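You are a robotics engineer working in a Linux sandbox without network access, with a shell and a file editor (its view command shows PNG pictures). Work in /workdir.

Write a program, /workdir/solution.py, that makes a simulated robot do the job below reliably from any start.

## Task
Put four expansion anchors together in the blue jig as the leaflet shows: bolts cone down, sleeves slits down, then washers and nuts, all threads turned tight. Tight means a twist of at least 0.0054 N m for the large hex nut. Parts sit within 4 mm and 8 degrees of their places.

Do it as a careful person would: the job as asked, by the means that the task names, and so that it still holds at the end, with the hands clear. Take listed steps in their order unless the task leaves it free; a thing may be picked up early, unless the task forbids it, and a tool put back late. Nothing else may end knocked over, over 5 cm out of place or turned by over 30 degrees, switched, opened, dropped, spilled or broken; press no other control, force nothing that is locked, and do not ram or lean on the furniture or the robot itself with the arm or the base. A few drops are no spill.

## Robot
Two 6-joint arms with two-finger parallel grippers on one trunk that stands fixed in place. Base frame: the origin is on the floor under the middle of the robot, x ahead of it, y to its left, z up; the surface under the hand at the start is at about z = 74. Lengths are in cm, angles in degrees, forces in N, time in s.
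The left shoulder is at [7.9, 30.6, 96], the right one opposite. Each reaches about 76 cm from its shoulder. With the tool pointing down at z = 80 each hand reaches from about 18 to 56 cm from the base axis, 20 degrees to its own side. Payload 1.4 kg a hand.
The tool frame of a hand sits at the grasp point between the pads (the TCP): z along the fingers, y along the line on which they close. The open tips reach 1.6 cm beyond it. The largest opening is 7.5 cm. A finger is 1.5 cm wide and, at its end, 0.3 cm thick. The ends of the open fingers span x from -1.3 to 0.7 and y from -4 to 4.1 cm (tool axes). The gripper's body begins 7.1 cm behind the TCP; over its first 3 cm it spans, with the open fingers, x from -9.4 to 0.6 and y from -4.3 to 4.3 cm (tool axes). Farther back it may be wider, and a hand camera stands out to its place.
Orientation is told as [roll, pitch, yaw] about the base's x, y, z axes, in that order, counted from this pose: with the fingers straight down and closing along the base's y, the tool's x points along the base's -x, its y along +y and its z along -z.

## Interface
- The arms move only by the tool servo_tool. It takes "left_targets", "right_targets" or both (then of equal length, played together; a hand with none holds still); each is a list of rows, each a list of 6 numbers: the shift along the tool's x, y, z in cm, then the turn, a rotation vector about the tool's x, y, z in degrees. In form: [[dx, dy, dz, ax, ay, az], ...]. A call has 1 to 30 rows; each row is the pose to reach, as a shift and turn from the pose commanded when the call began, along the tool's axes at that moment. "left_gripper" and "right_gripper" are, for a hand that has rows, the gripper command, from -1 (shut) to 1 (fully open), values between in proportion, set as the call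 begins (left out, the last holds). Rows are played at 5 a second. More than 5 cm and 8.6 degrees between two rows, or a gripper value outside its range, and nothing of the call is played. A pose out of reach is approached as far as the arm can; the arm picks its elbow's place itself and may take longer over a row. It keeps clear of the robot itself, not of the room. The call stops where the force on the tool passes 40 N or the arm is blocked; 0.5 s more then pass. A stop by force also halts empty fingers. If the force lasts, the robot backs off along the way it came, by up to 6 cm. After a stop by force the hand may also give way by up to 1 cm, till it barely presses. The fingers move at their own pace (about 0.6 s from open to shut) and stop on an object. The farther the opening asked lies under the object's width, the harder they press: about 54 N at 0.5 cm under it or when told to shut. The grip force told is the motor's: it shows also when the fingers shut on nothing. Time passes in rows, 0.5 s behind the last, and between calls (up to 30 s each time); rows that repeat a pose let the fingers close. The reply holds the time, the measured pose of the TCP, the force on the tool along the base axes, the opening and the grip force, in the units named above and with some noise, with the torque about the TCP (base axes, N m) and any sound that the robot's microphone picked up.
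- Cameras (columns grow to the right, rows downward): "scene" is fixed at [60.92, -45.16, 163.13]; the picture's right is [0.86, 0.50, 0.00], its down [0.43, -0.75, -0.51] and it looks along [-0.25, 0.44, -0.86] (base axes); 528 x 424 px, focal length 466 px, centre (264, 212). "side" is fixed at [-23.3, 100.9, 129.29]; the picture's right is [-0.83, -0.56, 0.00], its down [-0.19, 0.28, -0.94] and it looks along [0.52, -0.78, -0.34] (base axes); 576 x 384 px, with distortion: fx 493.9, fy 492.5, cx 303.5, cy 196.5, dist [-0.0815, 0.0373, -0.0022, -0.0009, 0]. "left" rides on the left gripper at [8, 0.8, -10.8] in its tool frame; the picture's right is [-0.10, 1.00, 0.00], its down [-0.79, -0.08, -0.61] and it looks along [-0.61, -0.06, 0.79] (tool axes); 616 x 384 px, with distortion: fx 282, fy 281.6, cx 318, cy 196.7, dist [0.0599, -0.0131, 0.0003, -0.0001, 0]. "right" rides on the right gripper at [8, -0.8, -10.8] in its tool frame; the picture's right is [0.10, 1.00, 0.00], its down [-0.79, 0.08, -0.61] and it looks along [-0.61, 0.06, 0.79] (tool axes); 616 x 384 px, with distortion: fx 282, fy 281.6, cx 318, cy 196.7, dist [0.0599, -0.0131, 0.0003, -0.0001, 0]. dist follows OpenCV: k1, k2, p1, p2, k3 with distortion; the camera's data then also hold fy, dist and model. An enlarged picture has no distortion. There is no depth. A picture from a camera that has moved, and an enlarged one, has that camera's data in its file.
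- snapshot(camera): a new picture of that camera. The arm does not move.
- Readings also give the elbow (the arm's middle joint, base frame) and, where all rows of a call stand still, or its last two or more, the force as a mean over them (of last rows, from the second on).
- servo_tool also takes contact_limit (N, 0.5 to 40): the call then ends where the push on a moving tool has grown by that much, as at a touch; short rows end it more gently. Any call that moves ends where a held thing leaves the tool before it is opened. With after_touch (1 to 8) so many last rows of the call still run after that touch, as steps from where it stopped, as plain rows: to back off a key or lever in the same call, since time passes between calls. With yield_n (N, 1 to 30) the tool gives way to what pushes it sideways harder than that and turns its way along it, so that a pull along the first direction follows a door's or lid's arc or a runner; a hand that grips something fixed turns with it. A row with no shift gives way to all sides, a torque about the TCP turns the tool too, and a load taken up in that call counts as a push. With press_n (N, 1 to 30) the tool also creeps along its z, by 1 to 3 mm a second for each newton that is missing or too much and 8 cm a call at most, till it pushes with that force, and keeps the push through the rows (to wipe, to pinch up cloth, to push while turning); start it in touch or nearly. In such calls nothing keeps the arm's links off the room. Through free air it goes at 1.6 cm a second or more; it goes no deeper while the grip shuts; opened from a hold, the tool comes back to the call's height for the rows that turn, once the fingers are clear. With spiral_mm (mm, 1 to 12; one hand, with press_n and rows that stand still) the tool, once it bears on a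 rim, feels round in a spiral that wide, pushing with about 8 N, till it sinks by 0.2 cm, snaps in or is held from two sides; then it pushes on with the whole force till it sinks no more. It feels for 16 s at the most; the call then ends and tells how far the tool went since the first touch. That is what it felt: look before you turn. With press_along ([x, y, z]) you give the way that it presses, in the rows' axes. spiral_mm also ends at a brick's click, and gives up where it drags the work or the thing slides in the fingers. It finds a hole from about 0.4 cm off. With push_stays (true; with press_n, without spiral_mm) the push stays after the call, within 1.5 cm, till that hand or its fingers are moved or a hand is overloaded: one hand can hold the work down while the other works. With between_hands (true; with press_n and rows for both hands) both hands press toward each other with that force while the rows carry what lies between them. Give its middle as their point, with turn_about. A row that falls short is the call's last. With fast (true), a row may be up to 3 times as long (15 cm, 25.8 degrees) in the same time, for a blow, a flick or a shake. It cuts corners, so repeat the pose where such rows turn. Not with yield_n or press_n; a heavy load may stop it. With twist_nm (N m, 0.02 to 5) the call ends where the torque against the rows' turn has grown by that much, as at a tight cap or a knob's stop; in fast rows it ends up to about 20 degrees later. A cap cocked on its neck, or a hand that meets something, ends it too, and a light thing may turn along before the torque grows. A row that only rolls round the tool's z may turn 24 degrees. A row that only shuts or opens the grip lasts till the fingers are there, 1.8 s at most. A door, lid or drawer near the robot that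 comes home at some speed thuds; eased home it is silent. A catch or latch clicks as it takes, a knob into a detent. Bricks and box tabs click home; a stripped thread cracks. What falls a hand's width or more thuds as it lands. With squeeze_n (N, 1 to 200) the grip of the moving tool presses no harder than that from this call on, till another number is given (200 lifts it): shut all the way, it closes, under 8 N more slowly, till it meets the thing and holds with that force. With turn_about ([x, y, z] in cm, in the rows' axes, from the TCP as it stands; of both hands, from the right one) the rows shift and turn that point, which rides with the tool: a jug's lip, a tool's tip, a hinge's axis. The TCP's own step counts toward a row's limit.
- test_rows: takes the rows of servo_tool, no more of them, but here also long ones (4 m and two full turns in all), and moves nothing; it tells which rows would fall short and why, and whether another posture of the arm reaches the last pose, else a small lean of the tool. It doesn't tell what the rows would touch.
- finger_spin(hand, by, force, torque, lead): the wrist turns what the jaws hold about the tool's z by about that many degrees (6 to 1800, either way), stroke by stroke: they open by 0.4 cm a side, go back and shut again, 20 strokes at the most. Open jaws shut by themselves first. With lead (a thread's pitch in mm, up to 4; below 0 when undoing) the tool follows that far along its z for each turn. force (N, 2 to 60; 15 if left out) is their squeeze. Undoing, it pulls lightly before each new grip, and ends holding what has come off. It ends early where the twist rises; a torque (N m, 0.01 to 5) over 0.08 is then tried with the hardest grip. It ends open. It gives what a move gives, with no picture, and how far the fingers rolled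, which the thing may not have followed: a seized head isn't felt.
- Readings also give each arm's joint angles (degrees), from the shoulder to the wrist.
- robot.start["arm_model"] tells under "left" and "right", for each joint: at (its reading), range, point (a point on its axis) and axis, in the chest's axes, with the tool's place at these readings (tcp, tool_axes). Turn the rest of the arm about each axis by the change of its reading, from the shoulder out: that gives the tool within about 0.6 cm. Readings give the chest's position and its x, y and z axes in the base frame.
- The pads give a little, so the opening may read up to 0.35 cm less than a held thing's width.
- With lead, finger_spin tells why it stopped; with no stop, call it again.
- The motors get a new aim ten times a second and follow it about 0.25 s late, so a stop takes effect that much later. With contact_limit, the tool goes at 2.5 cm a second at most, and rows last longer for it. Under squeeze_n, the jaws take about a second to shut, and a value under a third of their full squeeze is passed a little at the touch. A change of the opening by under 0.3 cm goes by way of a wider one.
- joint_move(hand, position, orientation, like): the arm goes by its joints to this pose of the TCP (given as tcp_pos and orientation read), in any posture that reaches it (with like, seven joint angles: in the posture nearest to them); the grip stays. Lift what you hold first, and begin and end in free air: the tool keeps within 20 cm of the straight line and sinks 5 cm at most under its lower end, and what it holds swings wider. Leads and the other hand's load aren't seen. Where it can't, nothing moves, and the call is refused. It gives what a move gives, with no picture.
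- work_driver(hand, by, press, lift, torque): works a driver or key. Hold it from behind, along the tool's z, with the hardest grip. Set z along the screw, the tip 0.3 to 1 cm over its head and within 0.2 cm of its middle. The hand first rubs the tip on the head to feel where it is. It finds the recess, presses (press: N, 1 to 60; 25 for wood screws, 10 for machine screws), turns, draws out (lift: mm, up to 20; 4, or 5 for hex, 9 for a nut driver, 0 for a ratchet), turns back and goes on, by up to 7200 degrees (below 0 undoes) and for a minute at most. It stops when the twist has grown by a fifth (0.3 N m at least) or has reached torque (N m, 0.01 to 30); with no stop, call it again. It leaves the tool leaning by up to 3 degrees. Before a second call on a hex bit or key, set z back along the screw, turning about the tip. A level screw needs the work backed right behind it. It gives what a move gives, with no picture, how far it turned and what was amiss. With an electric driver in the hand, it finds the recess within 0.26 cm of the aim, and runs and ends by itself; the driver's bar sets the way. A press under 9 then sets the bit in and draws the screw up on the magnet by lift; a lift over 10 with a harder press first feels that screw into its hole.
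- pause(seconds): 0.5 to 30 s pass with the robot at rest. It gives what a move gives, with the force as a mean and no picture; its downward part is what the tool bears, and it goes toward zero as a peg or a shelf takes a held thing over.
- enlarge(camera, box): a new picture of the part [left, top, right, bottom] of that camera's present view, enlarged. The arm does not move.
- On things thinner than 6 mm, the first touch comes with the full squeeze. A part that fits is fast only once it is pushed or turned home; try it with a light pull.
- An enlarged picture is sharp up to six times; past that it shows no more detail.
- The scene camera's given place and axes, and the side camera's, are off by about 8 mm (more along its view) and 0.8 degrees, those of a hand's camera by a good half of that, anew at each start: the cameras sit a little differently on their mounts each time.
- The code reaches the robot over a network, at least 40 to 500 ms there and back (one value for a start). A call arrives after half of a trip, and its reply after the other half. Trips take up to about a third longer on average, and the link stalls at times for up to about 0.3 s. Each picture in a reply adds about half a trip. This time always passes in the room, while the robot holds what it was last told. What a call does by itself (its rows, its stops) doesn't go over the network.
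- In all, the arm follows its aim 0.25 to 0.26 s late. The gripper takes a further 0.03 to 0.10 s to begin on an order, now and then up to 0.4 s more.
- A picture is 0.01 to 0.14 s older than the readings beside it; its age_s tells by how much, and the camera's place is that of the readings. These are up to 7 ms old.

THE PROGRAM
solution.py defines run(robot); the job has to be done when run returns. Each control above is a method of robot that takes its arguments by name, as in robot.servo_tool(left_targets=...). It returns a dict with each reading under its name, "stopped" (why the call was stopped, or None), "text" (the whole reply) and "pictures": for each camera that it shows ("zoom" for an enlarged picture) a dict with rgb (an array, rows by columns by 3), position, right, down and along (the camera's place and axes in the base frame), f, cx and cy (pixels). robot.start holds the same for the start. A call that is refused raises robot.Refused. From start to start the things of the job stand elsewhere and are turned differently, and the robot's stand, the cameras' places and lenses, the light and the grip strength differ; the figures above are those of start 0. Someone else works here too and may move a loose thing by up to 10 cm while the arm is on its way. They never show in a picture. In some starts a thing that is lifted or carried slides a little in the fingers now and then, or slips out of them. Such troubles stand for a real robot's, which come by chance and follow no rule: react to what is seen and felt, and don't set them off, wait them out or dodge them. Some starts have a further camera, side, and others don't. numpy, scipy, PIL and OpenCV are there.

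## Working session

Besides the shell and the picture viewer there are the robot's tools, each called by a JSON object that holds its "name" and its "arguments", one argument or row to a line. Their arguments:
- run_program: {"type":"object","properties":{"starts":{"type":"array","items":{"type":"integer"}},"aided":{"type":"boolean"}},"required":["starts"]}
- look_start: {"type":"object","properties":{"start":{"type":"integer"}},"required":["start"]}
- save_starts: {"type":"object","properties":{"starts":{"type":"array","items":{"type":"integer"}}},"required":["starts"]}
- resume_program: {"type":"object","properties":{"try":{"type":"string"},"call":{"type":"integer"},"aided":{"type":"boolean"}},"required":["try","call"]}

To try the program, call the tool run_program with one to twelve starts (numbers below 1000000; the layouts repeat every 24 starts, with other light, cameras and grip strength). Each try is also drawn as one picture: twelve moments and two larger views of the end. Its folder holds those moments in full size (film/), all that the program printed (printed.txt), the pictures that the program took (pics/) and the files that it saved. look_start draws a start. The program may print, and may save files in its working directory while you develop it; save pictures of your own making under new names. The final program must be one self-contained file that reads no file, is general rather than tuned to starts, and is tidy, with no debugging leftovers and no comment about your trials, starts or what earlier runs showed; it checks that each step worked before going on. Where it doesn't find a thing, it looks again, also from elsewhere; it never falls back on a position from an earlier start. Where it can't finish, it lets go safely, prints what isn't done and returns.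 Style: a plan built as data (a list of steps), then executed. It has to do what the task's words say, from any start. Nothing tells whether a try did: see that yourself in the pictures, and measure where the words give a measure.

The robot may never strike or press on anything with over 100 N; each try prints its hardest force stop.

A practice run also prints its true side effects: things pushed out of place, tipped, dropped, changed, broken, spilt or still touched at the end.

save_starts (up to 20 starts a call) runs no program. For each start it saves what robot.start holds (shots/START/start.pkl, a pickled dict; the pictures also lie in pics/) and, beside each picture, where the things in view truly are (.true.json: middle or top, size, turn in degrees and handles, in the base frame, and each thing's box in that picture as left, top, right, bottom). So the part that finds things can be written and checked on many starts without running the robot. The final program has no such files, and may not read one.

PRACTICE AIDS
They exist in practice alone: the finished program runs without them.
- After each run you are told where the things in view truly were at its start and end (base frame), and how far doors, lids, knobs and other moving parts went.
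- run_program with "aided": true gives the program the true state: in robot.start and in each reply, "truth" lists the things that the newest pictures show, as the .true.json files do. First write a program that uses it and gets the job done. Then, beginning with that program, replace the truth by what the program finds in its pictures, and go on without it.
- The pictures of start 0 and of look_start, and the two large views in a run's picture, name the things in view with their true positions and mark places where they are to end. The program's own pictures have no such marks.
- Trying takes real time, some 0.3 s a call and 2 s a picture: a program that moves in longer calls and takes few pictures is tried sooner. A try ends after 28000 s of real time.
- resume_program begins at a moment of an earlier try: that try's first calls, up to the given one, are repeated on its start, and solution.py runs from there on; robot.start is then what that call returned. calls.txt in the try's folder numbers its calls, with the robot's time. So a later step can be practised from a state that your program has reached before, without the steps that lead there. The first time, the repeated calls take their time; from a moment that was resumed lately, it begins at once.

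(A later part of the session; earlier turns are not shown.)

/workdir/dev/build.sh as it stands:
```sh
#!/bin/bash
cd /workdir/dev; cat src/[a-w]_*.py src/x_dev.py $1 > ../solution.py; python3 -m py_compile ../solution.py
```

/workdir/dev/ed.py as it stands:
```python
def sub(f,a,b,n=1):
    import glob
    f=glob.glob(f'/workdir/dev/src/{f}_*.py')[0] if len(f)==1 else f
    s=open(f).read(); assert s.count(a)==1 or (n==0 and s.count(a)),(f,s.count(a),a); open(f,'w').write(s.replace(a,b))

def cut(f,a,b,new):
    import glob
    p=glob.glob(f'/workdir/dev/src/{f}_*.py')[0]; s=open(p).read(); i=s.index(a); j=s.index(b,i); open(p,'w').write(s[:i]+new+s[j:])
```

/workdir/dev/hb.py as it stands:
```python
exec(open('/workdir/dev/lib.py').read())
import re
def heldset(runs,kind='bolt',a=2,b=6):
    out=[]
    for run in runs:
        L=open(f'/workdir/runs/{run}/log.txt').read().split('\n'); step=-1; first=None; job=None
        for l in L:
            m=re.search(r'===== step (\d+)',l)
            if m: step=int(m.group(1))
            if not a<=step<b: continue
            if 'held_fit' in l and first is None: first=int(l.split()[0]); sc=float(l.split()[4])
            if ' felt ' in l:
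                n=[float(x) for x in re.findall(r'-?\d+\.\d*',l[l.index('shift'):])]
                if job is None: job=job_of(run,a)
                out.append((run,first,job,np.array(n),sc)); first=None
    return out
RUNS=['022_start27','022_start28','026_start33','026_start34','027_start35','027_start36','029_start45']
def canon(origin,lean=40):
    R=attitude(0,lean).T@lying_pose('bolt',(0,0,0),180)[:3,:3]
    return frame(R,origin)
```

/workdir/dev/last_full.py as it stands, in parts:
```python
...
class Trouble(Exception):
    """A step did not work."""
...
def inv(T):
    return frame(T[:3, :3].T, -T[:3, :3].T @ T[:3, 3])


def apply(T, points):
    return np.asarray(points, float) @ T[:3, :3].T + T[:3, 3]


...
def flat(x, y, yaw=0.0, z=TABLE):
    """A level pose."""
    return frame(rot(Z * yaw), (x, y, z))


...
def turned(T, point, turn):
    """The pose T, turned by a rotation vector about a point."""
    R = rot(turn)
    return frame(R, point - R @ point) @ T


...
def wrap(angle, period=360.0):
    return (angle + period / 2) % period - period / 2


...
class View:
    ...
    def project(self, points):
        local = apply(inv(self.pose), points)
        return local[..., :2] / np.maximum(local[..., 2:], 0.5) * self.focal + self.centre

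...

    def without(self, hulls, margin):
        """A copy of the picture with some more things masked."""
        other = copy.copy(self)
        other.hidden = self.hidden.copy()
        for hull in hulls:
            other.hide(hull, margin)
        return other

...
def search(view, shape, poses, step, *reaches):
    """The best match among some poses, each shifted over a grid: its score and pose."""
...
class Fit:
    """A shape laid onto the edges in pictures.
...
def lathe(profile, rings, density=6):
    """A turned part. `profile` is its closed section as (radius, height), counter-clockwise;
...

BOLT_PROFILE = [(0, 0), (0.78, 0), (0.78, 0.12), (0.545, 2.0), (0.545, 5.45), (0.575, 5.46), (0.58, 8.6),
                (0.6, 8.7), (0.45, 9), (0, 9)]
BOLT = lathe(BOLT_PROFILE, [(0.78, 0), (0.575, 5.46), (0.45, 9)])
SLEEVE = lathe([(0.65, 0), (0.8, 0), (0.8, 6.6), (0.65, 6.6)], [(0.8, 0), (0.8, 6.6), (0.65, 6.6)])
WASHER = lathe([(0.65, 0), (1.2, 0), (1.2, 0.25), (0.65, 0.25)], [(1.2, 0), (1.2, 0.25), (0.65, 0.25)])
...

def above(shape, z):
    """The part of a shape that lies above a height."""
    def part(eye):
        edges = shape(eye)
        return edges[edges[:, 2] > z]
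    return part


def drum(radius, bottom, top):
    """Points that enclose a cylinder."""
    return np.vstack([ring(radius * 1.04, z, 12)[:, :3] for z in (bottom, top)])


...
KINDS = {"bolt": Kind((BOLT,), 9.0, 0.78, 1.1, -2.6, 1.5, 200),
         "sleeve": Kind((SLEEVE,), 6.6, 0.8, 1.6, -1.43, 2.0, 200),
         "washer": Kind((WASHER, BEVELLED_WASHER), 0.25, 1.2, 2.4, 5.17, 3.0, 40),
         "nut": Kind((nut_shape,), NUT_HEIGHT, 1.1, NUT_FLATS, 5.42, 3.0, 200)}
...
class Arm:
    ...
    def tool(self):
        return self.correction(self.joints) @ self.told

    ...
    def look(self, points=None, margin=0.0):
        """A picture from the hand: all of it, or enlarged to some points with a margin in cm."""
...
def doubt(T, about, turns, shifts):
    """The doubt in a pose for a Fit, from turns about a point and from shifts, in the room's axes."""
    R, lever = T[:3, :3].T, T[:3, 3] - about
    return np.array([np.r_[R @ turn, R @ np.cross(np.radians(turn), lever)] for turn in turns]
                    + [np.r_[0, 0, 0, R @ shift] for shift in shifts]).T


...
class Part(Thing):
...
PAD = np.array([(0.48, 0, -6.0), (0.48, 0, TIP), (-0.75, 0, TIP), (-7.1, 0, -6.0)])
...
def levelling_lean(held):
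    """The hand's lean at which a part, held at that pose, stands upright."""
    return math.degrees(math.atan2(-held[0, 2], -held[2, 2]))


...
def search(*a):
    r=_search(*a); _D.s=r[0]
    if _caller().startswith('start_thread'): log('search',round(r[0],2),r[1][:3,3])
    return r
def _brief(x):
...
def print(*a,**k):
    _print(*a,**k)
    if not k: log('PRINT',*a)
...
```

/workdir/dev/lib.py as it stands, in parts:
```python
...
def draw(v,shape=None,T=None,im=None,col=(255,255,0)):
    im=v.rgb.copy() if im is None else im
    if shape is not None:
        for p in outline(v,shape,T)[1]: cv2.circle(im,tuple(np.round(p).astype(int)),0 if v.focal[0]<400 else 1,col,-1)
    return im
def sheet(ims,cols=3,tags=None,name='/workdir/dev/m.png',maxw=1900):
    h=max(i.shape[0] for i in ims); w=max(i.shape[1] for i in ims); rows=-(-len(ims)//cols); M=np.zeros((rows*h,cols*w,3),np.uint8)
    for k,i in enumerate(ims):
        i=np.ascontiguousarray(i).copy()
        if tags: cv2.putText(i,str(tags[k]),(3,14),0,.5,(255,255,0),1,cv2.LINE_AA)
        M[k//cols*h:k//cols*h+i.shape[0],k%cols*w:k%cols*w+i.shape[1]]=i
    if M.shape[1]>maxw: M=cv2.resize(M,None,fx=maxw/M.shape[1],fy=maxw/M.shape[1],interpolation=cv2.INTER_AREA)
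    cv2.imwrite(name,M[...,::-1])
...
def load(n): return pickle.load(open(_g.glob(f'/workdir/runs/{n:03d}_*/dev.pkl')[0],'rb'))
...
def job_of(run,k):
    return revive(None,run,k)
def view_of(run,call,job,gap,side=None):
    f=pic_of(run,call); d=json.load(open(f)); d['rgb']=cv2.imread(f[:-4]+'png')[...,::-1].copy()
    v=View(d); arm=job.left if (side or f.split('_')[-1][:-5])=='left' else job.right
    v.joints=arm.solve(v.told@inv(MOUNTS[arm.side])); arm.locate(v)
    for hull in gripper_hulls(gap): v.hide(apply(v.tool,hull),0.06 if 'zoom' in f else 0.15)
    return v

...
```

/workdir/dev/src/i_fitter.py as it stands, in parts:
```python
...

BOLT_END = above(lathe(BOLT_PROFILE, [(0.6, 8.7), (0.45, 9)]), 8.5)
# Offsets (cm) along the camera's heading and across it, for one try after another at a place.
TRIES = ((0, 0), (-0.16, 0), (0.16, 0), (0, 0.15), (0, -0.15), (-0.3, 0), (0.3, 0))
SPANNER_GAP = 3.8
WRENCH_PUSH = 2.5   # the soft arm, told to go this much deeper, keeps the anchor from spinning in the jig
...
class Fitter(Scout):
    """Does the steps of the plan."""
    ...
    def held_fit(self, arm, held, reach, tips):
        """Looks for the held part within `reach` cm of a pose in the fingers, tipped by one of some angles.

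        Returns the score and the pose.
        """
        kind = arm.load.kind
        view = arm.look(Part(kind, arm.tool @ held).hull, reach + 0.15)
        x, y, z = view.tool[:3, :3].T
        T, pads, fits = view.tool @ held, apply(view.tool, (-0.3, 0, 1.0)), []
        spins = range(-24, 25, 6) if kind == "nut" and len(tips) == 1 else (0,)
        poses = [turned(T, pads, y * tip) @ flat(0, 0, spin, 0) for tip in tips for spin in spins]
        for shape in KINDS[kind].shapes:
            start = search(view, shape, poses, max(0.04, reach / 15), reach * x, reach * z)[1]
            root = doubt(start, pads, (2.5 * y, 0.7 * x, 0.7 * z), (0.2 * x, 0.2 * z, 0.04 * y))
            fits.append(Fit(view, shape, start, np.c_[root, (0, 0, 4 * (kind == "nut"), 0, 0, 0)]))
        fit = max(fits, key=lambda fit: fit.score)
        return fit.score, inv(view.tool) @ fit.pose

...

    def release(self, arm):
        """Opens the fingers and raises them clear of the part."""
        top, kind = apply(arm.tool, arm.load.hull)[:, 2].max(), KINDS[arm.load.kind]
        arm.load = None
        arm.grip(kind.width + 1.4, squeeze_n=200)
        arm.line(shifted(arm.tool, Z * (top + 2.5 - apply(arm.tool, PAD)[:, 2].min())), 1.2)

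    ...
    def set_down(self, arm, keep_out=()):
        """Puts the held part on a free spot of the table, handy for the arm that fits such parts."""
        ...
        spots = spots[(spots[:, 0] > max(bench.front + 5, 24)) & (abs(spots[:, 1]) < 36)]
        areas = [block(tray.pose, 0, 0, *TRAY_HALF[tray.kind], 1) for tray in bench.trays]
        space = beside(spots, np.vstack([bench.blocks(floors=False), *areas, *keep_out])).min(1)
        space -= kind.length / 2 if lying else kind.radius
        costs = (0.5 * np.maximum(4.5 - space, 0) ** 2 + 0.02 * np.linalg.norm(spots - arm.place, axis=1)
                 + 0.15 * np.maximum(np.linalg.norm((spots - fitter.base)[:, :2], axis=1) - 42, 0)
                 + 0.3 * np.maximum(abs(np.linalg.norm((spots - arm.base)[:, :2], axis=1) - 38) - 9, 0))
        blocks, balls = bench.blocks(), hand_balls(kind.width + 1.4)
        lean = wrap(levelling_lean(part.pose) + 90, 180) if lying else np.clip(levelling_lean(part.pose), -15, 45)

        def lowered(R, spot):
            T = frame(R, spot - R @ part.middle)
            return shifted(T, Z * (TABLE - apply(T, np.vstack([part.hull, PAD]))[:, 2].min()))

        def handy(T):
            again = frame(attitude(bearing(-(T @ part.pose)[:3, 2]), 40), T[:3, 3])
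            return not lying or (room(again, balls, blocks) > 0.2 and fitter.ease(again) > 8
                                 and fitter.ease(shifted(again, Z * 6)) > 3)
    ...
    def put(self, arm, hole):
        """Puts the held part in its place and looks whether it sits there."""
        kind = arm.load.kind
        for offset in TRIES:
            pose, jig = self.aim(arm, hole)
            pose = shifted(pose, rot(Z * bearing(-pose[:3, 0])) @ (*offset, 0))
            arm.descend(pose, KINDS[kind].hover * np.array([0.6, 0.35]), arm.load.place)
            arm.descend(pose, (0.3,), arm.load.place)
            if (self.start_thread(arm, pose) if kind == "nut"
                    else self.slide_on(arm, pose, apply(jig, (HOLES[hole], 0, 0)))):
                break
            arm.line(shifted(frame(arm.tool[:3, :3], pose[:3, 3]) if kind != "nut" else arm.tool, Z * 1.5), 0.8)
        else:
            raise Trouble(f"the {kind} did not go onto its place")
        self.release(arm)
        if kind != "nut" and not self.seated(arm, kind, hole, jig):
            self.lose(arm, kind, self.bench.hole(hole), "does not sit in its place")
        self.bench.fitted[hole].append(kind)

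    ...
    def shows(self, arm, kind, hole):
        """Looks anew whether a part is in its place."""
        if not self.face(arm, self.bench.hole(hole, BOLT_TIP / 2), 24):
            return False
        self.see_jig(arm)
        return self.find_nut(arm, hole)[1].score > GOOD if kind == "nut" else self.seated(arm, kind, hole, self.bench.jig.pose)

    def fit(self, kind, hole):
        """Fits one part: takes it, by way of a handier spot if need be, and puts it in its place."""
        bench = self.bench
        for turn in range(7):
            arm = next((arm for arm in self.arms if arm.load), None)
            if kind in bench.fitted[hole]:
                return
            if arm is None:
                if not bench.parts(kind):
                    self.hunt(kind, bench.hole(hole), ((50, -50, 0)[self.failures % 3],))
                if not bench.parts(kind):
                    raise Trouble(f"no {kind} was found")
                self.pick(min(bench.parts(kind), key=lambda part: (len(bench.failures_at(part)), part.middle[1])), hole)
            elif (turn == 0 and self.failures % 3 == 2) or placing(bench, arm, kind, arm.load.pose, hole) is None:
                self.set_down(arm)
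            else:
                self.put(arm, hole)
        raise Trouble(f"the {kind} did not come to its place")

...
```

View /workdir/dev/m.png

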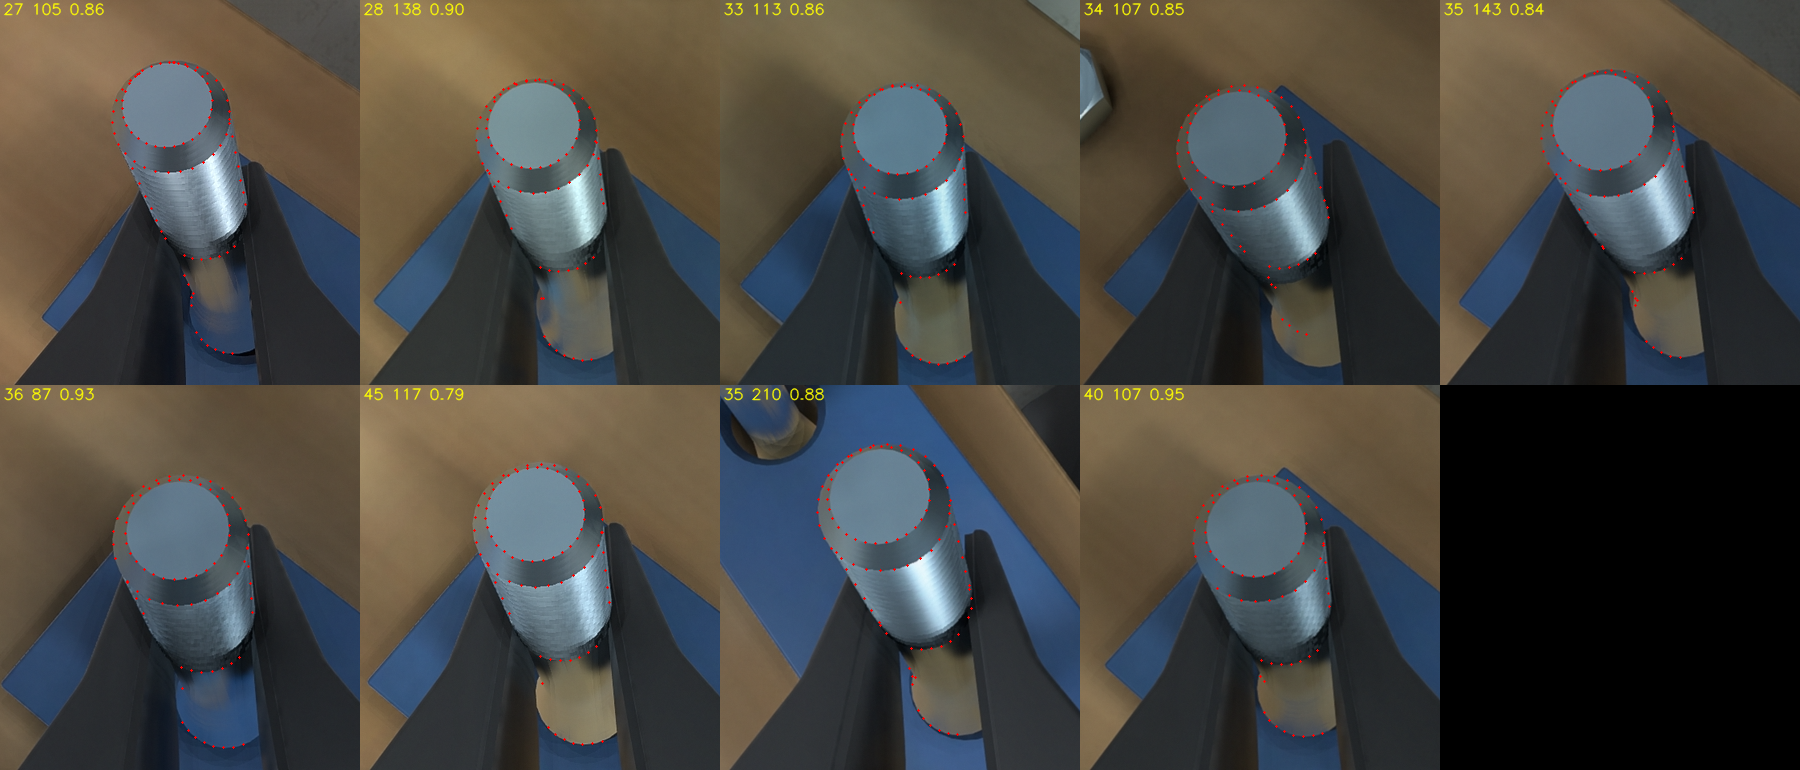

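```bash
cd /workdir; cat > dev/t52.py <<'E'
exec(open('/workdir/dev/hb.py').read())
S=heldset(RUNS); S40=heldset(['029_start40'])
B2=lathe(BOLT_PROFILE, [(0.78, 0)]*3+[(0.575, 5.46)]*1+[(0.6,8.7),(0.45, 9)])
def reveal(view,held,kind):
    k=KINDS[kind]
    pts=apply(held,np.vstack([drum(k.width/2*1.1,z,z) for z in np.linspace(0,k.length,19)]))
    pts=pts[pts[:,0]>0.5]
    if len(pts)>3: cv2.fillConvexPoly(view.hidden,cv2.convexHull(view.project(apply(view.tool,pts)).astype(np.int32)),0)
def hf(view,shape,held,reach,tips):
    x,y,z=view.tool[:3,:3].T
    T,pads=view.tool@held,apply(view.tool,(-0.3,0,1.0))
    poses=[turned(T,pads,y*tip) for tip in tips]
    s,start=search(view,shape,poses,max(0.04,reach/15),reach*x,reach*z)
    root=doubt(start,pads,(2.5*y,0.7*x,0.7*z),(0.2*x,0.2*z,0.04*y))
    f=Fit(view,shape,start,root); return s,f,inv(view.tool)@f.pose
ims=[];tags=[]
for run,c,job,n,sc in S+S40[:1]:
    v=view_of(run,c,job,1.02,'left'); held=canon(n[6:9]-n[:3]); out=f'{run[-2:]} {c} {sc} {n[[6,8]]}'; reveal(v,held,'bolt'); h=held; sh=B2
    fine=np.arange(-4,4.1,.5)
    for src,tips,reach in ((0,(0,),.25),(0,fine,.25),(0,range(-36,37,3),1.2),(1,fine,.25)):
        t=time.time(); s,f,h=hf(v,sh,h if src else held,reach,tips); out+=f' | {s:.2f} {f.score:.2f} n{f.count} {h[[0,2],3]} {levelling_lean(h):.1f}'
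        if src: ims.append(draw(v,sh,f.pose,col=(255,0,0))[:,130:490]); tags.append(f'{run[-2:]} {c} {f.score:.2f}')
    print(out,f'{time.time()-t:.2f}')
sheet(ims[:28:4]+ims[19:20]+ims[-1:],5,tags[:28:4]+tags[19:20]+tags[-1:])
E
python3 dev/t52.py
```

```text
27 105 0.96 [-4.03  4.26] | 0.32 0.88 n104 [-4.03  4.26] -50.7 | 0.36 0.87 n104 [-4.05  4.27] -50.7 | 0.35 0.87 n104 [-4.05  4.28] -50.7 | 0.42 0.84 n105 [-4.07  4.3 ] -50.7 0.20
27 126 0.94 [-4.18  3.89] | 0.37 0.88 n104 [-4.17  3.88] -50.7 | 0.42 0.86 n104 [-4.17  3.88] -50.7 | 0.37 0.87 n104 [-4.16  3.86] -50.7 | 0.44 0.84 n104 [-4.18  3.9 ] -50.8 0.20
27 147 0.98 [-4.02  4.07] | 0.35 0.92 n104 [-4.04  4.09] -51.0 | 0.44 0.92 n104 [-4.03  4.09] -51.0 | 0.38 0.91 n104 [-4.03  4.08] -51.0 | 0.46 0.86 n105 [-4.06  4.12] -51.0 0.19
27 168 0.85 [-3.92  4.05] | 0.31 0.91 n103 [-3.93  4.05] -50.7 | 0.38 0.91 n103 [-3.94  4.06] -50.7 | 0.35 0.91 n103 [-3.93  4.05] -50.7 | 0.44 0.91 n103 [-3.93  4.05] -50.7 0.21
28 138 0.96 [-4.16  3.98] | 0.40 0.84 n100 [-4.07  3.87] -50.4 | 0.40 0.84 n100 [-4.07  3.87] -50.4 | 0.37 0.89 n100 [-4.09  3.9 ] -50.4 | 0.44 0.86 n100 [-4.17  3.99] -50.5 0.20
28 159 0.96 [-3.98  3.8 ] | 0.41 0.87 n102 [-3.93  3.74] -50.5 | 0.45 0.84 n103 [-3.96  3.78] -50.6 | 0.40 0.85 n102 [-3.85  3.65] -50.4 | 0.46 0.86 n103 [-3.94  3.76] -50.5 0.20
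28 180 1.0 [-4.11  3.8 ] | 0.41 0.89 n101 [-4.05  3.73] -50.5 | 0.46 0.85 n101 [-4.08  3.77] -50.6 | 0.41 0.89 n101 [-3.99  3.67] -50.4 | 0.48 0.87 n104 [-4.07  3.76] -50.6 0.19
28 201 0.91 [-4.11  3.81] | 0.40 0.91 n106 [-3.96  3.65] -50.5 | 0.45 0.84 n106 [-4.08  3.77] -50.6 | 0.40 0.90 n102 [-3.95  3.63] -50.4 | 0.45 0.93 n103 [-3.97  3.65] -50.5 0.21
33 113 1.0 [-4.18  3.85] | 0.35 0.88 n102 [-4.14  3.8 ] -50.7 | 0.42 0.88 n102 [-4.09  3.75] -50.7 | 0.37 0.84 n102 [-4.05  3.7 ] -50.6 | 0.43 0.88 n102 [-4.16  3.82] -50.8 0.19
33 134 0.95 [-4.22  3.74] | 0.37 0.85 n102 [-4.12  3.62] -50.7 | 0.47 0.87 n101 [-4.19  3.7 ] -50.8 | 0.40 0.86 n102 [-4.16  3.67] -50.7 | 0.47 0.82 n102 [-4.2   3.72] -50.8 0.19
33 155 1.0 [-4.13  3.74] | 0.34 0.85 n102 [-4.11  3.73] -50.9 | 0.44 0.85 n103 [-4.12  3.73] -50.9 | 0.37 0.89 n102 [-4.02  3.62] -50.7 | 0.45 0.85 n102 [-4.1   3.71] -50.8 0.19
33 176 0.98 [-4.2   3.82] | 0.36 0.82 n102 [-4.13  3.74] -50.6 | 0.43 0.82 n102 [-4.24  3.87] -50.8 | 0.40 0.77 n103 [-4.47  3.62] -53.0 | 0.43 0.81 n102 [-4.27  3.9 ] -50.8 0.20
34 107 0.9 [-4.17  3.67] | 0.28 0.88 n91 [-4.07  3.56] -50.8 | 0.33 0.87 n90 [-4.07  3.56] -50.8 | 0.31 0.83 n95 [-3.82  4.1 ] -47.4 | 0.36 0.81 n91 [-4.2  3.7] -51.0 0.19
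34 128 0.91 [-4.15  3.69] | 0.34 0.89 n93 [-4.02  3.57] -50.8 | 0.39 0.91 n93 [-4.05  3.6 ] -50.9 | 0.34 0.88 n93 [-4.01  3.56] -50.8 | 0.42 0.85 n93 [-4.02  3.57] -50.8 0.20
34 149 0.9 [-4.18  3.67] | 0.31 0.93 n89 [-4.08  3.59] -50.9 | 0.36 0.88 n86 [-4.14  3.64] -51.0 | 0.32 0.87 n91 [-3.81  4.06] -47.6 | 0.35 0.87 n91 [-3.82  4.06] -47.6 0.20
34 170 0.93 [-4.18  3.78] | 0.30 0.93 n87 [-4.06  3.67] -50.7 | 0.32 0.93 n87 [-4.06  3.66] -50.7 | 0.30 0.91 n87 [-4.09  3.69] -50.7 | 0.35 0.92 n86 [-4.12  3.73] -50.8 0.20
35 143 0.89 [-4.09  3.91] | 0.30 0.82 n102 [-4.12  3.93] -50.8 | 0.36 0.84 n102 [-4.14  3.95] -50.9 | 0.32 0.83 n102 [-4.12  3.93] -50.8 | 0.40 0.87 n102 [-4.22  4.03] -51.0 0.21
35 168 0.91 [-4.02  3.65] | 0.31 0.90 n100 [-3.93  3.57] -51.0 | 0.40 0.85 n100 [-3.91  3.54] -50.9 | 0.35 0.85 n100 [-3.9   3.53] -50.9 | 0.43 0.86 n100 [-3.92  3.55] -50.9 0.20
35 189 0.91 [-4.02  3.83] | 0.35 0.91 n101 [-3.91  3.72] -50.8 | 0.42 0.89 n101 [-3.91  3.73] -50.8 | 0.37 0.91 n101 [-3.9   3.71] -50.8 | 0.46 0.91 n101 [-3.91  3.72] -50.8 0.20
35 210 0.76 [-3.82  3.79] | 0.35 0.88 n106 [-3.91  3.88] -50.7 | 0.41 0.89 n106 [-3.91  3.89] -50.7 | 0.37 0.88 n106 [-3.92  3.89] -50.7 | 0.43 0.88 n106 [-3.92  3.9 ] -50.7 0.21
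36 87 0.97 [-4.16  3.71] | 0.33 0.89 n97 [-3.99  3.54] -50.4 | 0.37 0.90 n100 [-4.01  3.56] -50.4 | 0.36 0.89 n97 [-3.99  3.54] -50.4 | 0.40 0.90 n100 [-4.01  3.56] -50.4 0.19
36 109 1.0 [-4.3   3.83] | 0.38 0.90 n100 [-4.2   3.72] -50.6 | 0.46 0.91 n99 [-4.2   3.72] -50.6 | 0.40 0.90 n98 [-4.19  3.71] -50.6 | 0.47 0.88 n100 [-4.2   3.73] -50.6 0.20
36 130 0.97 [-4.14  3.8 ] | 0.34 0.89 n97 [-4.01  3.66] -50.6 | 0.42 0.88 n100 [-4.01  3.66] -50.6 | 0.37 0.89 n97 [-4.01  3.66] -50.6 | 0.42 0.90 n100 [-4.01  3.66] -50.5 0.22
36 151 1.0 [-4.11  3.7 ] | 0.37 0.89 n103 [-3.96  3.56] -50.4 | 0.41 0.94 n103 [-3.98  3.57] -50.5 | 0.38 0.86 n103 [-3.95  3.55] -50.4 | 0.42 0.92 n103 [-3.97  3.56] -50.4 0.25
45 117 0.95 [-4.06  3.68] | 0.40 0.80 n97 [-4.03  3.65] -50.2 | 0.40 0.80 n97 [-4.03  3.65] -50.2 | 0.39 0.93 n94 [-3.94  3.55] -50.1 | 0.43 0.84 n97 [-4.    3.62] -50.2 0.20
45 138 1.0 [-4.15  3.71] | 0.41 0.93 n98 [-4.01  3.55] -50.1 | 0.41 0.93 n98 [-4.01  3.55] -50.1 | 0.40 0.90 n97 [-4.    3.54] -50.1 | 0.43 0.93 n98 [-4.    3.55] -50.1 0.19
45 159 0.95 [-3.93  3.82] | 0.42 0.92 n102 [-3.76  3.64] -50.2 | 0.42 0.92 n102 [-3.76  3.64] -50.2 | 0.43 0.91 n102 [-3.76  3.64] -50.2 | 0.47 0.91 n102 [-3.77  3.65] -50.2 0.20
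45 180 0.9 [-3.97  3.67] | 0.38 0.93 n97 [-3.82  3.5 ] -50.2 | 0.40 0.93 n98 [-3.85  3.53] -50.2 | 0.39 0.91 n97 [-3.81  3.49] -50.2 | 0.42 0.92 n96 [-3.81  3.49] -50.2 0.20
40 107 0.69 [-2.6   5.41] | 0.24 0.90 n97 [-4.02  3.94] -48.7 | 0.34 0.89 n97 [-4.02  3.94] -48.7 | 0.28 0.89 n96 [-4.03  3.95] -48.7 | 0.39 0.92 n96 [-4.04  3.96] -48.7 0.18
```

```bash
cd /workdir; cat > dev/e1.py <<'E'
exec(open('/workdir/dev/ed.py').read())
sub('i','''BOLT_END = above(lathe(BOLT_PROFILE, [(0.6, 8.7), (0.45, 9)]), 8.5)
''','')
sub('c','''SLEEVE = lathe(''','''BOLT_END = above(lathe(BOLT_PROFILE, [(0.6, 8.7), (0.45, 9)]), 8.5)
# A held bolt is seen end on. Little of the cone's rim shows then, so that counts threefold.
HELD_BOLT = lathe(BOLT_PROFILE, [(0.78, 0)] * 3 + [(0.575, 5.46), (0.6, 8.7), (0.45, 9)])
SLEEVE = lathe(''')
sub('c','''def above(shape, z):
    """The part of a shape that lies above a height."""
    def part(eye):
        edges = shape(eye)
        return edges[edges[:, 2] > z]
    return part


''','')
sub('c','''BOLT_PROFILE = [''','''def above(shape, z):
    """The part of a shape that lies above a height."""
    def part(eye):
        edges = shape(eye)
        return edges[edges[:, 2] > z]
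    return part


BOLT_PROFILE = [''')
sub('b','''    def without(self, hulls, margin):''','''    def uncover(self, points):
        """Takes the mask off the convex hull of some points."""
        if len(points) > 2:
            cv2.fillConvexPoly(self.hidden, cv2.convexHull(self.project(points).astype(np.int32)), 0)

    def without(self, hulls, margin):''')
cut('i','''        kind = arm.load.kind
        view = arm.look(Part(kind, arm.tool @ held)''','''    def release(''','''        kind, shapes = arm.load.kind, KINDS[arm.load.kind].shapes
        view = arm.look(Part(kind, arm.tool @ held).hull, reach + 0.15)
        if kind == "bolt":
            shapes, shank = (HELD_BOLT,), apply(held, np.vstack([drum(0.6, z, z + 0.5) for z in range(9)]))
            view.uncover(apply(view.tool, shank[shank[:, 0] > PAD[0, 0]]))
        x, y, z = view.tool[:3, :3].T
        T, pads, fits = view.tool @ held, apply(view.tool, (-0.3, 0, 1.0)), []
        spins = range(-24, 25, 6) if kind == "nut" and len(tips) == 1 else (0,)
        poses = [turned(T, pads, y * tip) @ flat(0, 0, spin, 0) for tip in tips for spin in spins]
        for shape in shapes:
            start = search(view, shape, poses, max(0.04, reach / 15), reach * x, reach * z)[1]
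            root = doubt(start, pads, (2.5 * y, 0.7 * x, 0.7 * z), (0.2 * x, 0.2 * z, 0.04 * y))
            fits.append(Fit(view, shape, start, np.c_[root, (0, 0, 4 * (kind == "nut"), 0, 0, 0)]))
        fit = max(fits, key=lambda fit: fit.score)
        return fit.score, inv(view.tool) @ fit.pose

    def feel(self, arm):
        """Measures how the part lies in the fingers, where it may have slid or tipped. Tells whether it shows."""
        part = arm.load
        slight = np.linspace(-4, 4, 17) if part.kind == "bolt" else (0,)
        score, held = self.held_fit(arm, part.pose, 0.25, slight)
        if score < 0.75:
            limit = 78 if part.kind == "washer" else 36
            rough = self.held_fit(arm, part.pose, 1.2, range(-limit, limit + 1, 3))[1]
            score, held = max((score + 0.05, held), self.held_fit(arm, rough, 0.25, slight), key=lambda fit: fit[0])
        if score > 0.55:
            part.pose = held
        return score > 0.55

''')
sub('i','''        lean = wrap(levelling_lean(part.pose) + 90, 180) if lying else np.clip(levelling_lean(part.pose), -15, 45)
''','''        lean = levelling_lean(part.pose)
        lean = np.clip(wrap(lean + 90, 180), -35, 42) if lying else np.clip(lean, -15, 42)
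''')
sub('i','''        else:
            raise Trouble(f"the {kind} did not go onto its place")''','''        else:
            self.set_down(arm)
            raise Trouble(f"the {kind} did not go onto its place, and will be taken anew")''')
E
python3 dev/e1.py; cat > dev/t53.py <<'E'
exec(open('/workdir/dev/lib.py').read())
job=job_of('029_start40',99); arm=job.left
print(arm.load.pose, levelling_lean(arm.load.pose))
class Stop(Exception): pass
def tr(self,arm,T,*a): print('travel',_brief(T)); raise Stop
Fitter.travel=tr
p0=arm.load.pose
for tip in (0,-14,15,30,-40,-70,60,90):
    arm.load.pose=turned(p0,np.array([-.3,0,1.]),Y*tip); t=time.time()
    try: job.set_down(arm)
    except (Stop,Trouble) as e: print(tip,round(levelling_lean(arm.load.pose)),repr(e),round(time.time()-t,2))
E
python3 dev/t53.py; grep -n "set_down" runs/0[12]*/log.txt | grep -v "<\| \. " | head -40
```

```text
[[ 0.72 -0.43  0.55 -2.69]
 [-0.5  -0.87 -0.02  0.14]
 [ 0.49 -0.26 -0.83  6.25]
 [ 0.    0.    0.    1.  ]] -33.580454388374314
travel [39.46  7.97 80.63]h-33l42
0 -34 Stop() 0.04
travel [39.24  8.11 79.31]h-33l42
-14 -48 Stop() 0.04
travel [39.74  7.78 81.84]h-33l42
15 -19 Stop() 0.04
travel [40.06  7.57 82.76]h-33l42
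30 -4 Stop() 0.04
travel [39.5   7.93 79.6 ]h-33l16
-40 -74 Stop() 0.04
travel [39.93  7.65 79.77]h-33l-14
-70 -104 Stop() 0.04
travel [39.97  5.51 80.62]h-123l-35
60 26 Stop() 0.09
travel [41.86  8.23 78.75]h57l-34
90 56 Stop() 0.09
runs/017_start0/log.txt:10:  71   147s  set_down right False ((38.37, 8.31, -0.97, -0.25), (37.52, 8.28, -0.99, -0.13), (36.68, 8.25, -1.00, 0.00), (35.84, 8.22, -0.99, 0.13))
runs/018_start0/log.txt:15:  71   147s  set_down right False ((38.37, 8.31, -0.97, -0.25), (37.52, 8.28, -0.99, -0.13), (36.68, 8.25, -1.00, 0.00), (35.84, 8.22, -0.99, 0.13))
runs/018_start0/log.txt:106: 142   330s set_down left True
runs/018_start0/log.txt:130: 160   390s set_down left True
runs/019_start0/log.txt:161: 120   282s set_down left True
runs/019_start0/log.txt:200: 139   316s set_down left True
runs/019_start0/log.txt:245: 158   346s set_down left True
runs/019_start1/log.txt:106:  91   188s  set_down left False ((35.40, 36.97, 1.00, -0.06), (34.81, 36.55, 0.99, -0.17), (34.23, 36.12, 0.96, -0.27), (33.64, 35.69, 0.93, -0.37))
runs/019_start2/log.txt:90:  66   150s  set_down left False ((40.49, 12.20, 0.09, -1.00), (39.29, 12.30, 0.09, -1.00), (38.09, 12.39, 0.08, -1.00), (36.88, 12.49, 0.07, -1.00))
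runs/019_start2/log.txt:122:  88   196s  set_down left False ((40.49, 12.20, 0.09, -1.00), (39.29, 12.30, 0.09, -1.00), (38.09, 12.39, 0.08, -1.00), (36.88, 12.49, 0.07, -1.00))
runs/019_start2/log.txt:206: 149   337s set_down left True
runs/019_start2/log.txt:235: 168   368s set_down left True
runs/019_start2/log.txt:263: 184   394s set_down left True
runs/020_start1/log.txt:106:  89   189s  set_down left ((35.56, 36.97, 1.00, -0.06), (34.76, 36.33, 0.99, -0.17), (33.95, 35.68, 0.96, -0.27), (33.15, 35.04, 0.93, -0.37))
runs/020_start1/log.txt:495: 345   613s set_down right
runs/020_start1/log.txt:501: 347   617s set_down right
runs/020_start1/log.txt:506: 349   620s set_down right
runs/020_start1/log.txt:511: 351   622s set_down right
runs/020_start2/log.txt:91:  64   146s  set_down left ((40.58, 12.17, 0.09, -1.00), (39.39, 12.49, 0.09, -1.00), (38.20, 12.81, 0.08, -1.00), (37.01, 13.12, 0.07, -1.00))
runs/020_start2/log.txt:116:  82   175s  set_down left ((40.58, 12.17, 0.09, -1.00), (39.39, 12.49, 0.09, -1.00), (38.20, 12.81, 0.08, -1.00), (37.01, 13.12, 0.07, -1.00))
runs/020_start2/log.txt:143: 101   214s  set_down right ((40.58, 12.17, 0.09, -1.00), (39.39, 12.49, 0.09, -1.00), (38.20, 12.81, 0.08, -1.00), (37.01, 13.12, 0.07, -1.00))
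runs/022_start28/log.txt:107:  86   173s  set_down left ((36.25, 18.02, 0.83, -0.55), (35.39, 17.14, 0.79, -0.61), (34.53, 16.26, 0.75, -0.66), (33.67, 15.38, 0.70, -0.71))
runs/022_start28/log.txt:727: 493   921s set_down left
runs/023_start6/log.txt:86:  64   140s  set_down right ((41.75, 23.60, 0.79, -0.61), (40.85, 23.46, 0.76, -0.65), (39.96, 23.32, 0.73, -0.69), (39.06, 23.18, 0.69, -0.72))
runs/024_start7/log.txt:443: 301   660s set_down right
runs/024_start7/log.txt:445: 301   660s set_down right
runs/024_start7/log.txt:447: 301   660s set_down right
runs/024_start7/log.txt:449: 301   660s set_down right
runs/024_start7/log.txt:451: 301   660s set_down right
runs/024_start7/log.txt:453: 301   660s set_down right
runs/024_start7/log.txt:456: 301   660s set_down right
runs/024_start7/log.txt:458: 301   660s set_down right
runs/024_start7/log.txt:460: 301   660s set_down right
runs/024_start7/log.txt:462: 301   660s set_down right
runs/024_start7/log.txt:464: 301   660s set_down right
runs/024_start7/log.txt:466: 301   660s set_down right
runs/024_start7/log.txt:468: 301   660s set_down right
runs/024_start7/log.txt:470: 301   660s set_down right
runs/024_start8/log.txt:106:  74   196s  set_down left ((42.65, 29.95, 0.98, -0.17), (41.93, 29.68, 0.97, -0.25), (41.21, 29.40, 0.95, -0.32), (40.49, 29.12, 0.92, -0.39))
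runs/025_start7/log.txt:2: 301     0s set_down right
```

```bash
cd /workdir; bash dev/build.sh full.py; python3 -m pyflakes solution.py 2>/dev/null | head; python3 -c "import ast;ast.parse(open('solution.py').read())"
```

```text
(no output)
```

{"name": "run_program", "arguments": {
  "starts": [64,37]
}}

```text
start 64: the program ran to its end; ended at 1878 s after 898 calls; force stops 0; side effects: none; picture: runs/030_start64/film.png
truly, at the start (base frame, cm): blue anchor jig middle [37.0, 1.9, 75.7], turned 125.0 degrees; large cone bolt middle [45.0, 33.8, 76.0], turned 4.0 degrees; long slit sleeve middle [56.8, -16.1, 77.7], turned -90.0 degrees; large washer middle [50.8, -16.1, 75.4], turned -90.0 degrees; large cone bolt middle [49.5, 34.1, 76.0], turned -176.0 degrees; long slit sleeve middle [56.8, -20.7, 77.7], turned -70.0 degrees; large washer middle [50.8, -20.7, 75.4], turned -90.0 degrees; large cone bolt middle [53.8, 34.3, 76.0], turned 4.0 degrees; long slit sleeve middle [56.8, -25.3, 77.7], turned -50.0 degrees; large washer middle [50.8, -25.3, 75.4], turned -90.0 degrees; large cone bolt middle [58.2, 34.6, 76.0], turned 4.0 degrees; long slit sleeve middle [56.8, -29.9, 77.7], turned -30.0 degrees; large washer middle [50.8, -29.9, 75.4], turned -90.0 degrees; large hex nut middle [52.4, -1.6, 74.5], turned -42.0 degrees; large hex nut middle [65.9, -22.4, 74.5], turned 86.0 degrees; large hex nut middle [42.8, -31.7, 74.9], turned 51.0 degrees
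truly, at the end (base frame, cm): blue anchor jig middle [30.8, -1.8, 75.7], turned 90.0 degrees; large cone bolt middle [30.9, -11.7, 79.3], turned 80.0 degrees; long slit sleeve middle [30.7, 8.2, 79.3], turned -44.0 degrees; large washer middle [30.7, 8.2, 82.7], turned 0.0 degrees; large cone bolt middle [30.7, -5.1, 79.3], turned 53.0 degrees; long slit sleeve middle [30.7, 1.5, 79.3], turned -175.0 degrees; large washer middle [30.7, 1.4, 82.7], turned -165.0 degrees; large cone bolt middle [30.7, 1.5, 79.3], turned 95.0 degrees; long slit sleeve middle [30.8, -5.1, 79.3], turned 171.0 degrees; large washer middle [30.8, -5.1, 82.7], turned -168.0 degrees; large cone bolt middle [30.7, 8.2, 79.3], turned -125.0 degrees; long slit sleeve middle [30.9, -11.6, 79.3], turned -114.0 degrees; large washer middle [31.0, -11.7, 82.7], turned 155.0 degrees; large hex nut middle [30.7, 1.5, 83.4], turned -96.0 degrees; large hex nut middle [30.9, -11.7, 83.4], turned 68.0 degrees; large hex nut middle [30.7, -5.1, 83.4], turned 18.0 degrees
tighten 2: the nut does not show on its anchor
fit nut 3: no nut was found
fit nut 3: no nut was found
fit nut 3: no nut was found
fit nut 3: no nut was found
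fit nut 3: no nut was found
fit nut 3: no nut was found
fit nut 3: no nut was found
fit nut 3: no nut was found
Not done: fit nut 3, tighten 3, return jig, inspect
calls 898 sim 1878 real 3102 cpu 389

start 37: the program ran to its end; ended at 1482 s after 739 calls; force stops 0; side effects: none; picture: runs/030_start37/film.png
truly, at the start (base frame, cm): blue anchor jig middle [41.6, 18.0, 75.7], turned -148.0 degrees; large cone bolt middle [45.1, 41.2, 76.0], turned 2.0 degrees; long slit sleeve middle [56.5, -10.6, 77.7], turned -90.0 degrees; large washer middle [50.5, -10.7, 75.4], turned -90.0 degrees; large cone bolt middle [49.6, 41.4, 76.0], turned -178.0 degrees; long slit sleeve middle [56.5, -15.2, 77.7], turned -70.0 degrees; large washer middle [50.5, -15.3, 75.4], turned -90.0 degrees; large cone bolt middle [53.9, 41.5, 76.0], turned 2.0 degrees; long slit sleeve middle [56.5, -19.8, 77.7], turned -50.0 degrees; large washer middle [50.5, -19.9, 75.4], turned -90.0 degrees; large cone bolt middle [58.3, 41.6, 76.0], turned 2.0 degrees; long slit sleeve middle [56.5, -24.4, 77.7], turned -30.0 degrees; large washer middle [50.5, -24.5, 75.4], turned -90.0 degrees; large hex nut middle [33.5, -15.2, 74.5], turned -124.0 degrees; large hex nut middle [48.2, 6.0, 74.5], turned -27.0 degrees; large hex nut middle [62.1, -26.0, 74.5], turned -46.0 degrees
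truly, at the end (base frame, cm): blue anchor jig middle [40.7, 17.7, 75.7], turned -151.0 degrees; large cone bolt middle [49.4, 22.5, 79.3], turned 150.0 degrees; long slit sleeve middle [32.1, 12.8, 79.3], turned -162.0 degrees; large washer middle [32.2, 12.8, 82.7], turned -86.0 degrees; large cone bolt middle [43.6, 19.3, 79.3], turned 127.0 degrees; long slit sleeve middle [37.8, 16.0, 79.3], turned -152.0 degrees; large washer middle [37.9, 16.0, 82.7], turned -164.0 degrees; large cone bolt middle [37.8, 16.0, 79.3], turned 169.0 degrees; long slit sleeve middle [43.5, 19.3, 79.3], turned -122.0 degrees; large washer middle [43.6, 19.3, 82.7], turned 54.0 degrees; large cone bolt middle [32.1, 12.8, 79.3], turned 159.0 degrees; long slit sleeve middle [49.4, 22.5, 79.3], turned -56.0 degrees; large washer middle [49.4, 22.4, 82.7], turned -160.0 degrees; large hex nut middle [49.4, 22.5, 83.4], turned -175.0 degrees; large hex nut middle [37.8, 16.0, 83.4], turned -22.0 degrees; large hex nut middle [32.1, 12.8, 83.4], turned 26.0 degrees
fit nut 0: the fingers shut to 2.01 cm on the nut
All four anchors are together and tight.
calls 739 sim 1482 real 2477 cpu 187
```

```bash
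cd /workdir; python3 dev/chk.py 030_start37 ; grep -n "=====\|PRINT" runs/030_start64/log.txt | cut -c1-120
```

```text
030_start37 misses: [('138', 'slide_on'), ('195', 'slide_on'), ('209', 'slide_on')] set_down 1
 low []
 tip ['0.26', '0.08', '0.08', '0.76', '0.08', '0.10', '0.80', '0.08', '0.06', '0.88', '0.08', '0.08', '0.08', '0.10', '0.08', '0.10']
 felt []
1:   0     0s ===== step 0 ('survey',) real 0 cpu 1
86:  62   135s ===== step 1 ('fetch_jig',) real 174 cpu 39
124:  94   210s ===== step 2 ('fit', 'bolt', 0) real 263 cpu 50
160: 116   248s ===== step 3 ('fit', 'bolt', 1) real 310 cpu 54
195: 137   280s ===== step 4 ('fit', 'bolt', 2) real 358 cpu 57
231: 159   313s ===== step 5 ('fit', 'bolt', 3) real 405 cpu 61
266: 180   345s ===== step 6 ('fit', 'sleeve', 0) real 447 cpu 65
303: 204   382s ===== step 7 ('fit', 'sleeve', 1) real 500 cpu 69
339: 227   414s ===== step 8 ('fit', 'sleeve', 2) real 553 cpu 73
388: 259   457s ===== step 9 ('fit', 'sleeve', 3) real 619 cpu 78
437: 291   499s ===== step 10 ('fit', 'washer', 0) real 686 cpu 83
476: 313   533s ===== step 11 ('fit', 'washer', 1) real 734 cpu 90
515: 335   567s ===== step 12 ('fit', 'washer', 2) real 785 cpu 96
554: 357   600s ===== step 13 ('fit', 'washer', 3) real 834 cpu 103
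593: 379   633s ===== step 14 ('fit', 'nut', 0) real 881 cpu 110
630: 406   684s ===== step 15 ('tighten', 0) real 955 cpu 120
689: 448   814s ===== step 16 ('fit', 'nut', 1) real 1177 cpu 126
727: 475   857s ===== step 17 ('tighten', 1) real 1247 cpu 131
786: 517   986s ===== step 18 ('fit', 'nut', 2) real 1506 cpu 137
825: 544  1028s ===== step 19 ('tighten', 2) real 1592 cpu 141
832: 547  1033s PRINT tighten 2: the nut does not show on its anchor
998: 662  1293s ===== step 20 ('fit', 'nut', 3) real 2177 cpu 183
1043: 691  1364s PRINT fit nut 3: no nut was found
1090: 721  1438s PRINT fit nut 3: no nut was found
1137: 751  1511s PRINT fit nut 3: no nut was found
1184: 781  1585s PRINT fit nut 3: no nut was found
1229: 810  1658s PRINT fit nut 3: no nut was found
1274: 839  1729s PRINT fit nut 3: no nut was found
1321: 869  1802s PRINT fit nut 3: no nut was found
1364: 897  1872s PRINT fit nut 3: no nut was found
1365: 897  1872s ===== step 99 ('withdraw',) real 3097 cpu 389
1367: 898  1878s PRINT Not done: fit nut 3, tighten 3, return jig, inspect
1368: 898  1878s PRINT calls 898 sim 1878 real 3102 cpu 389
```

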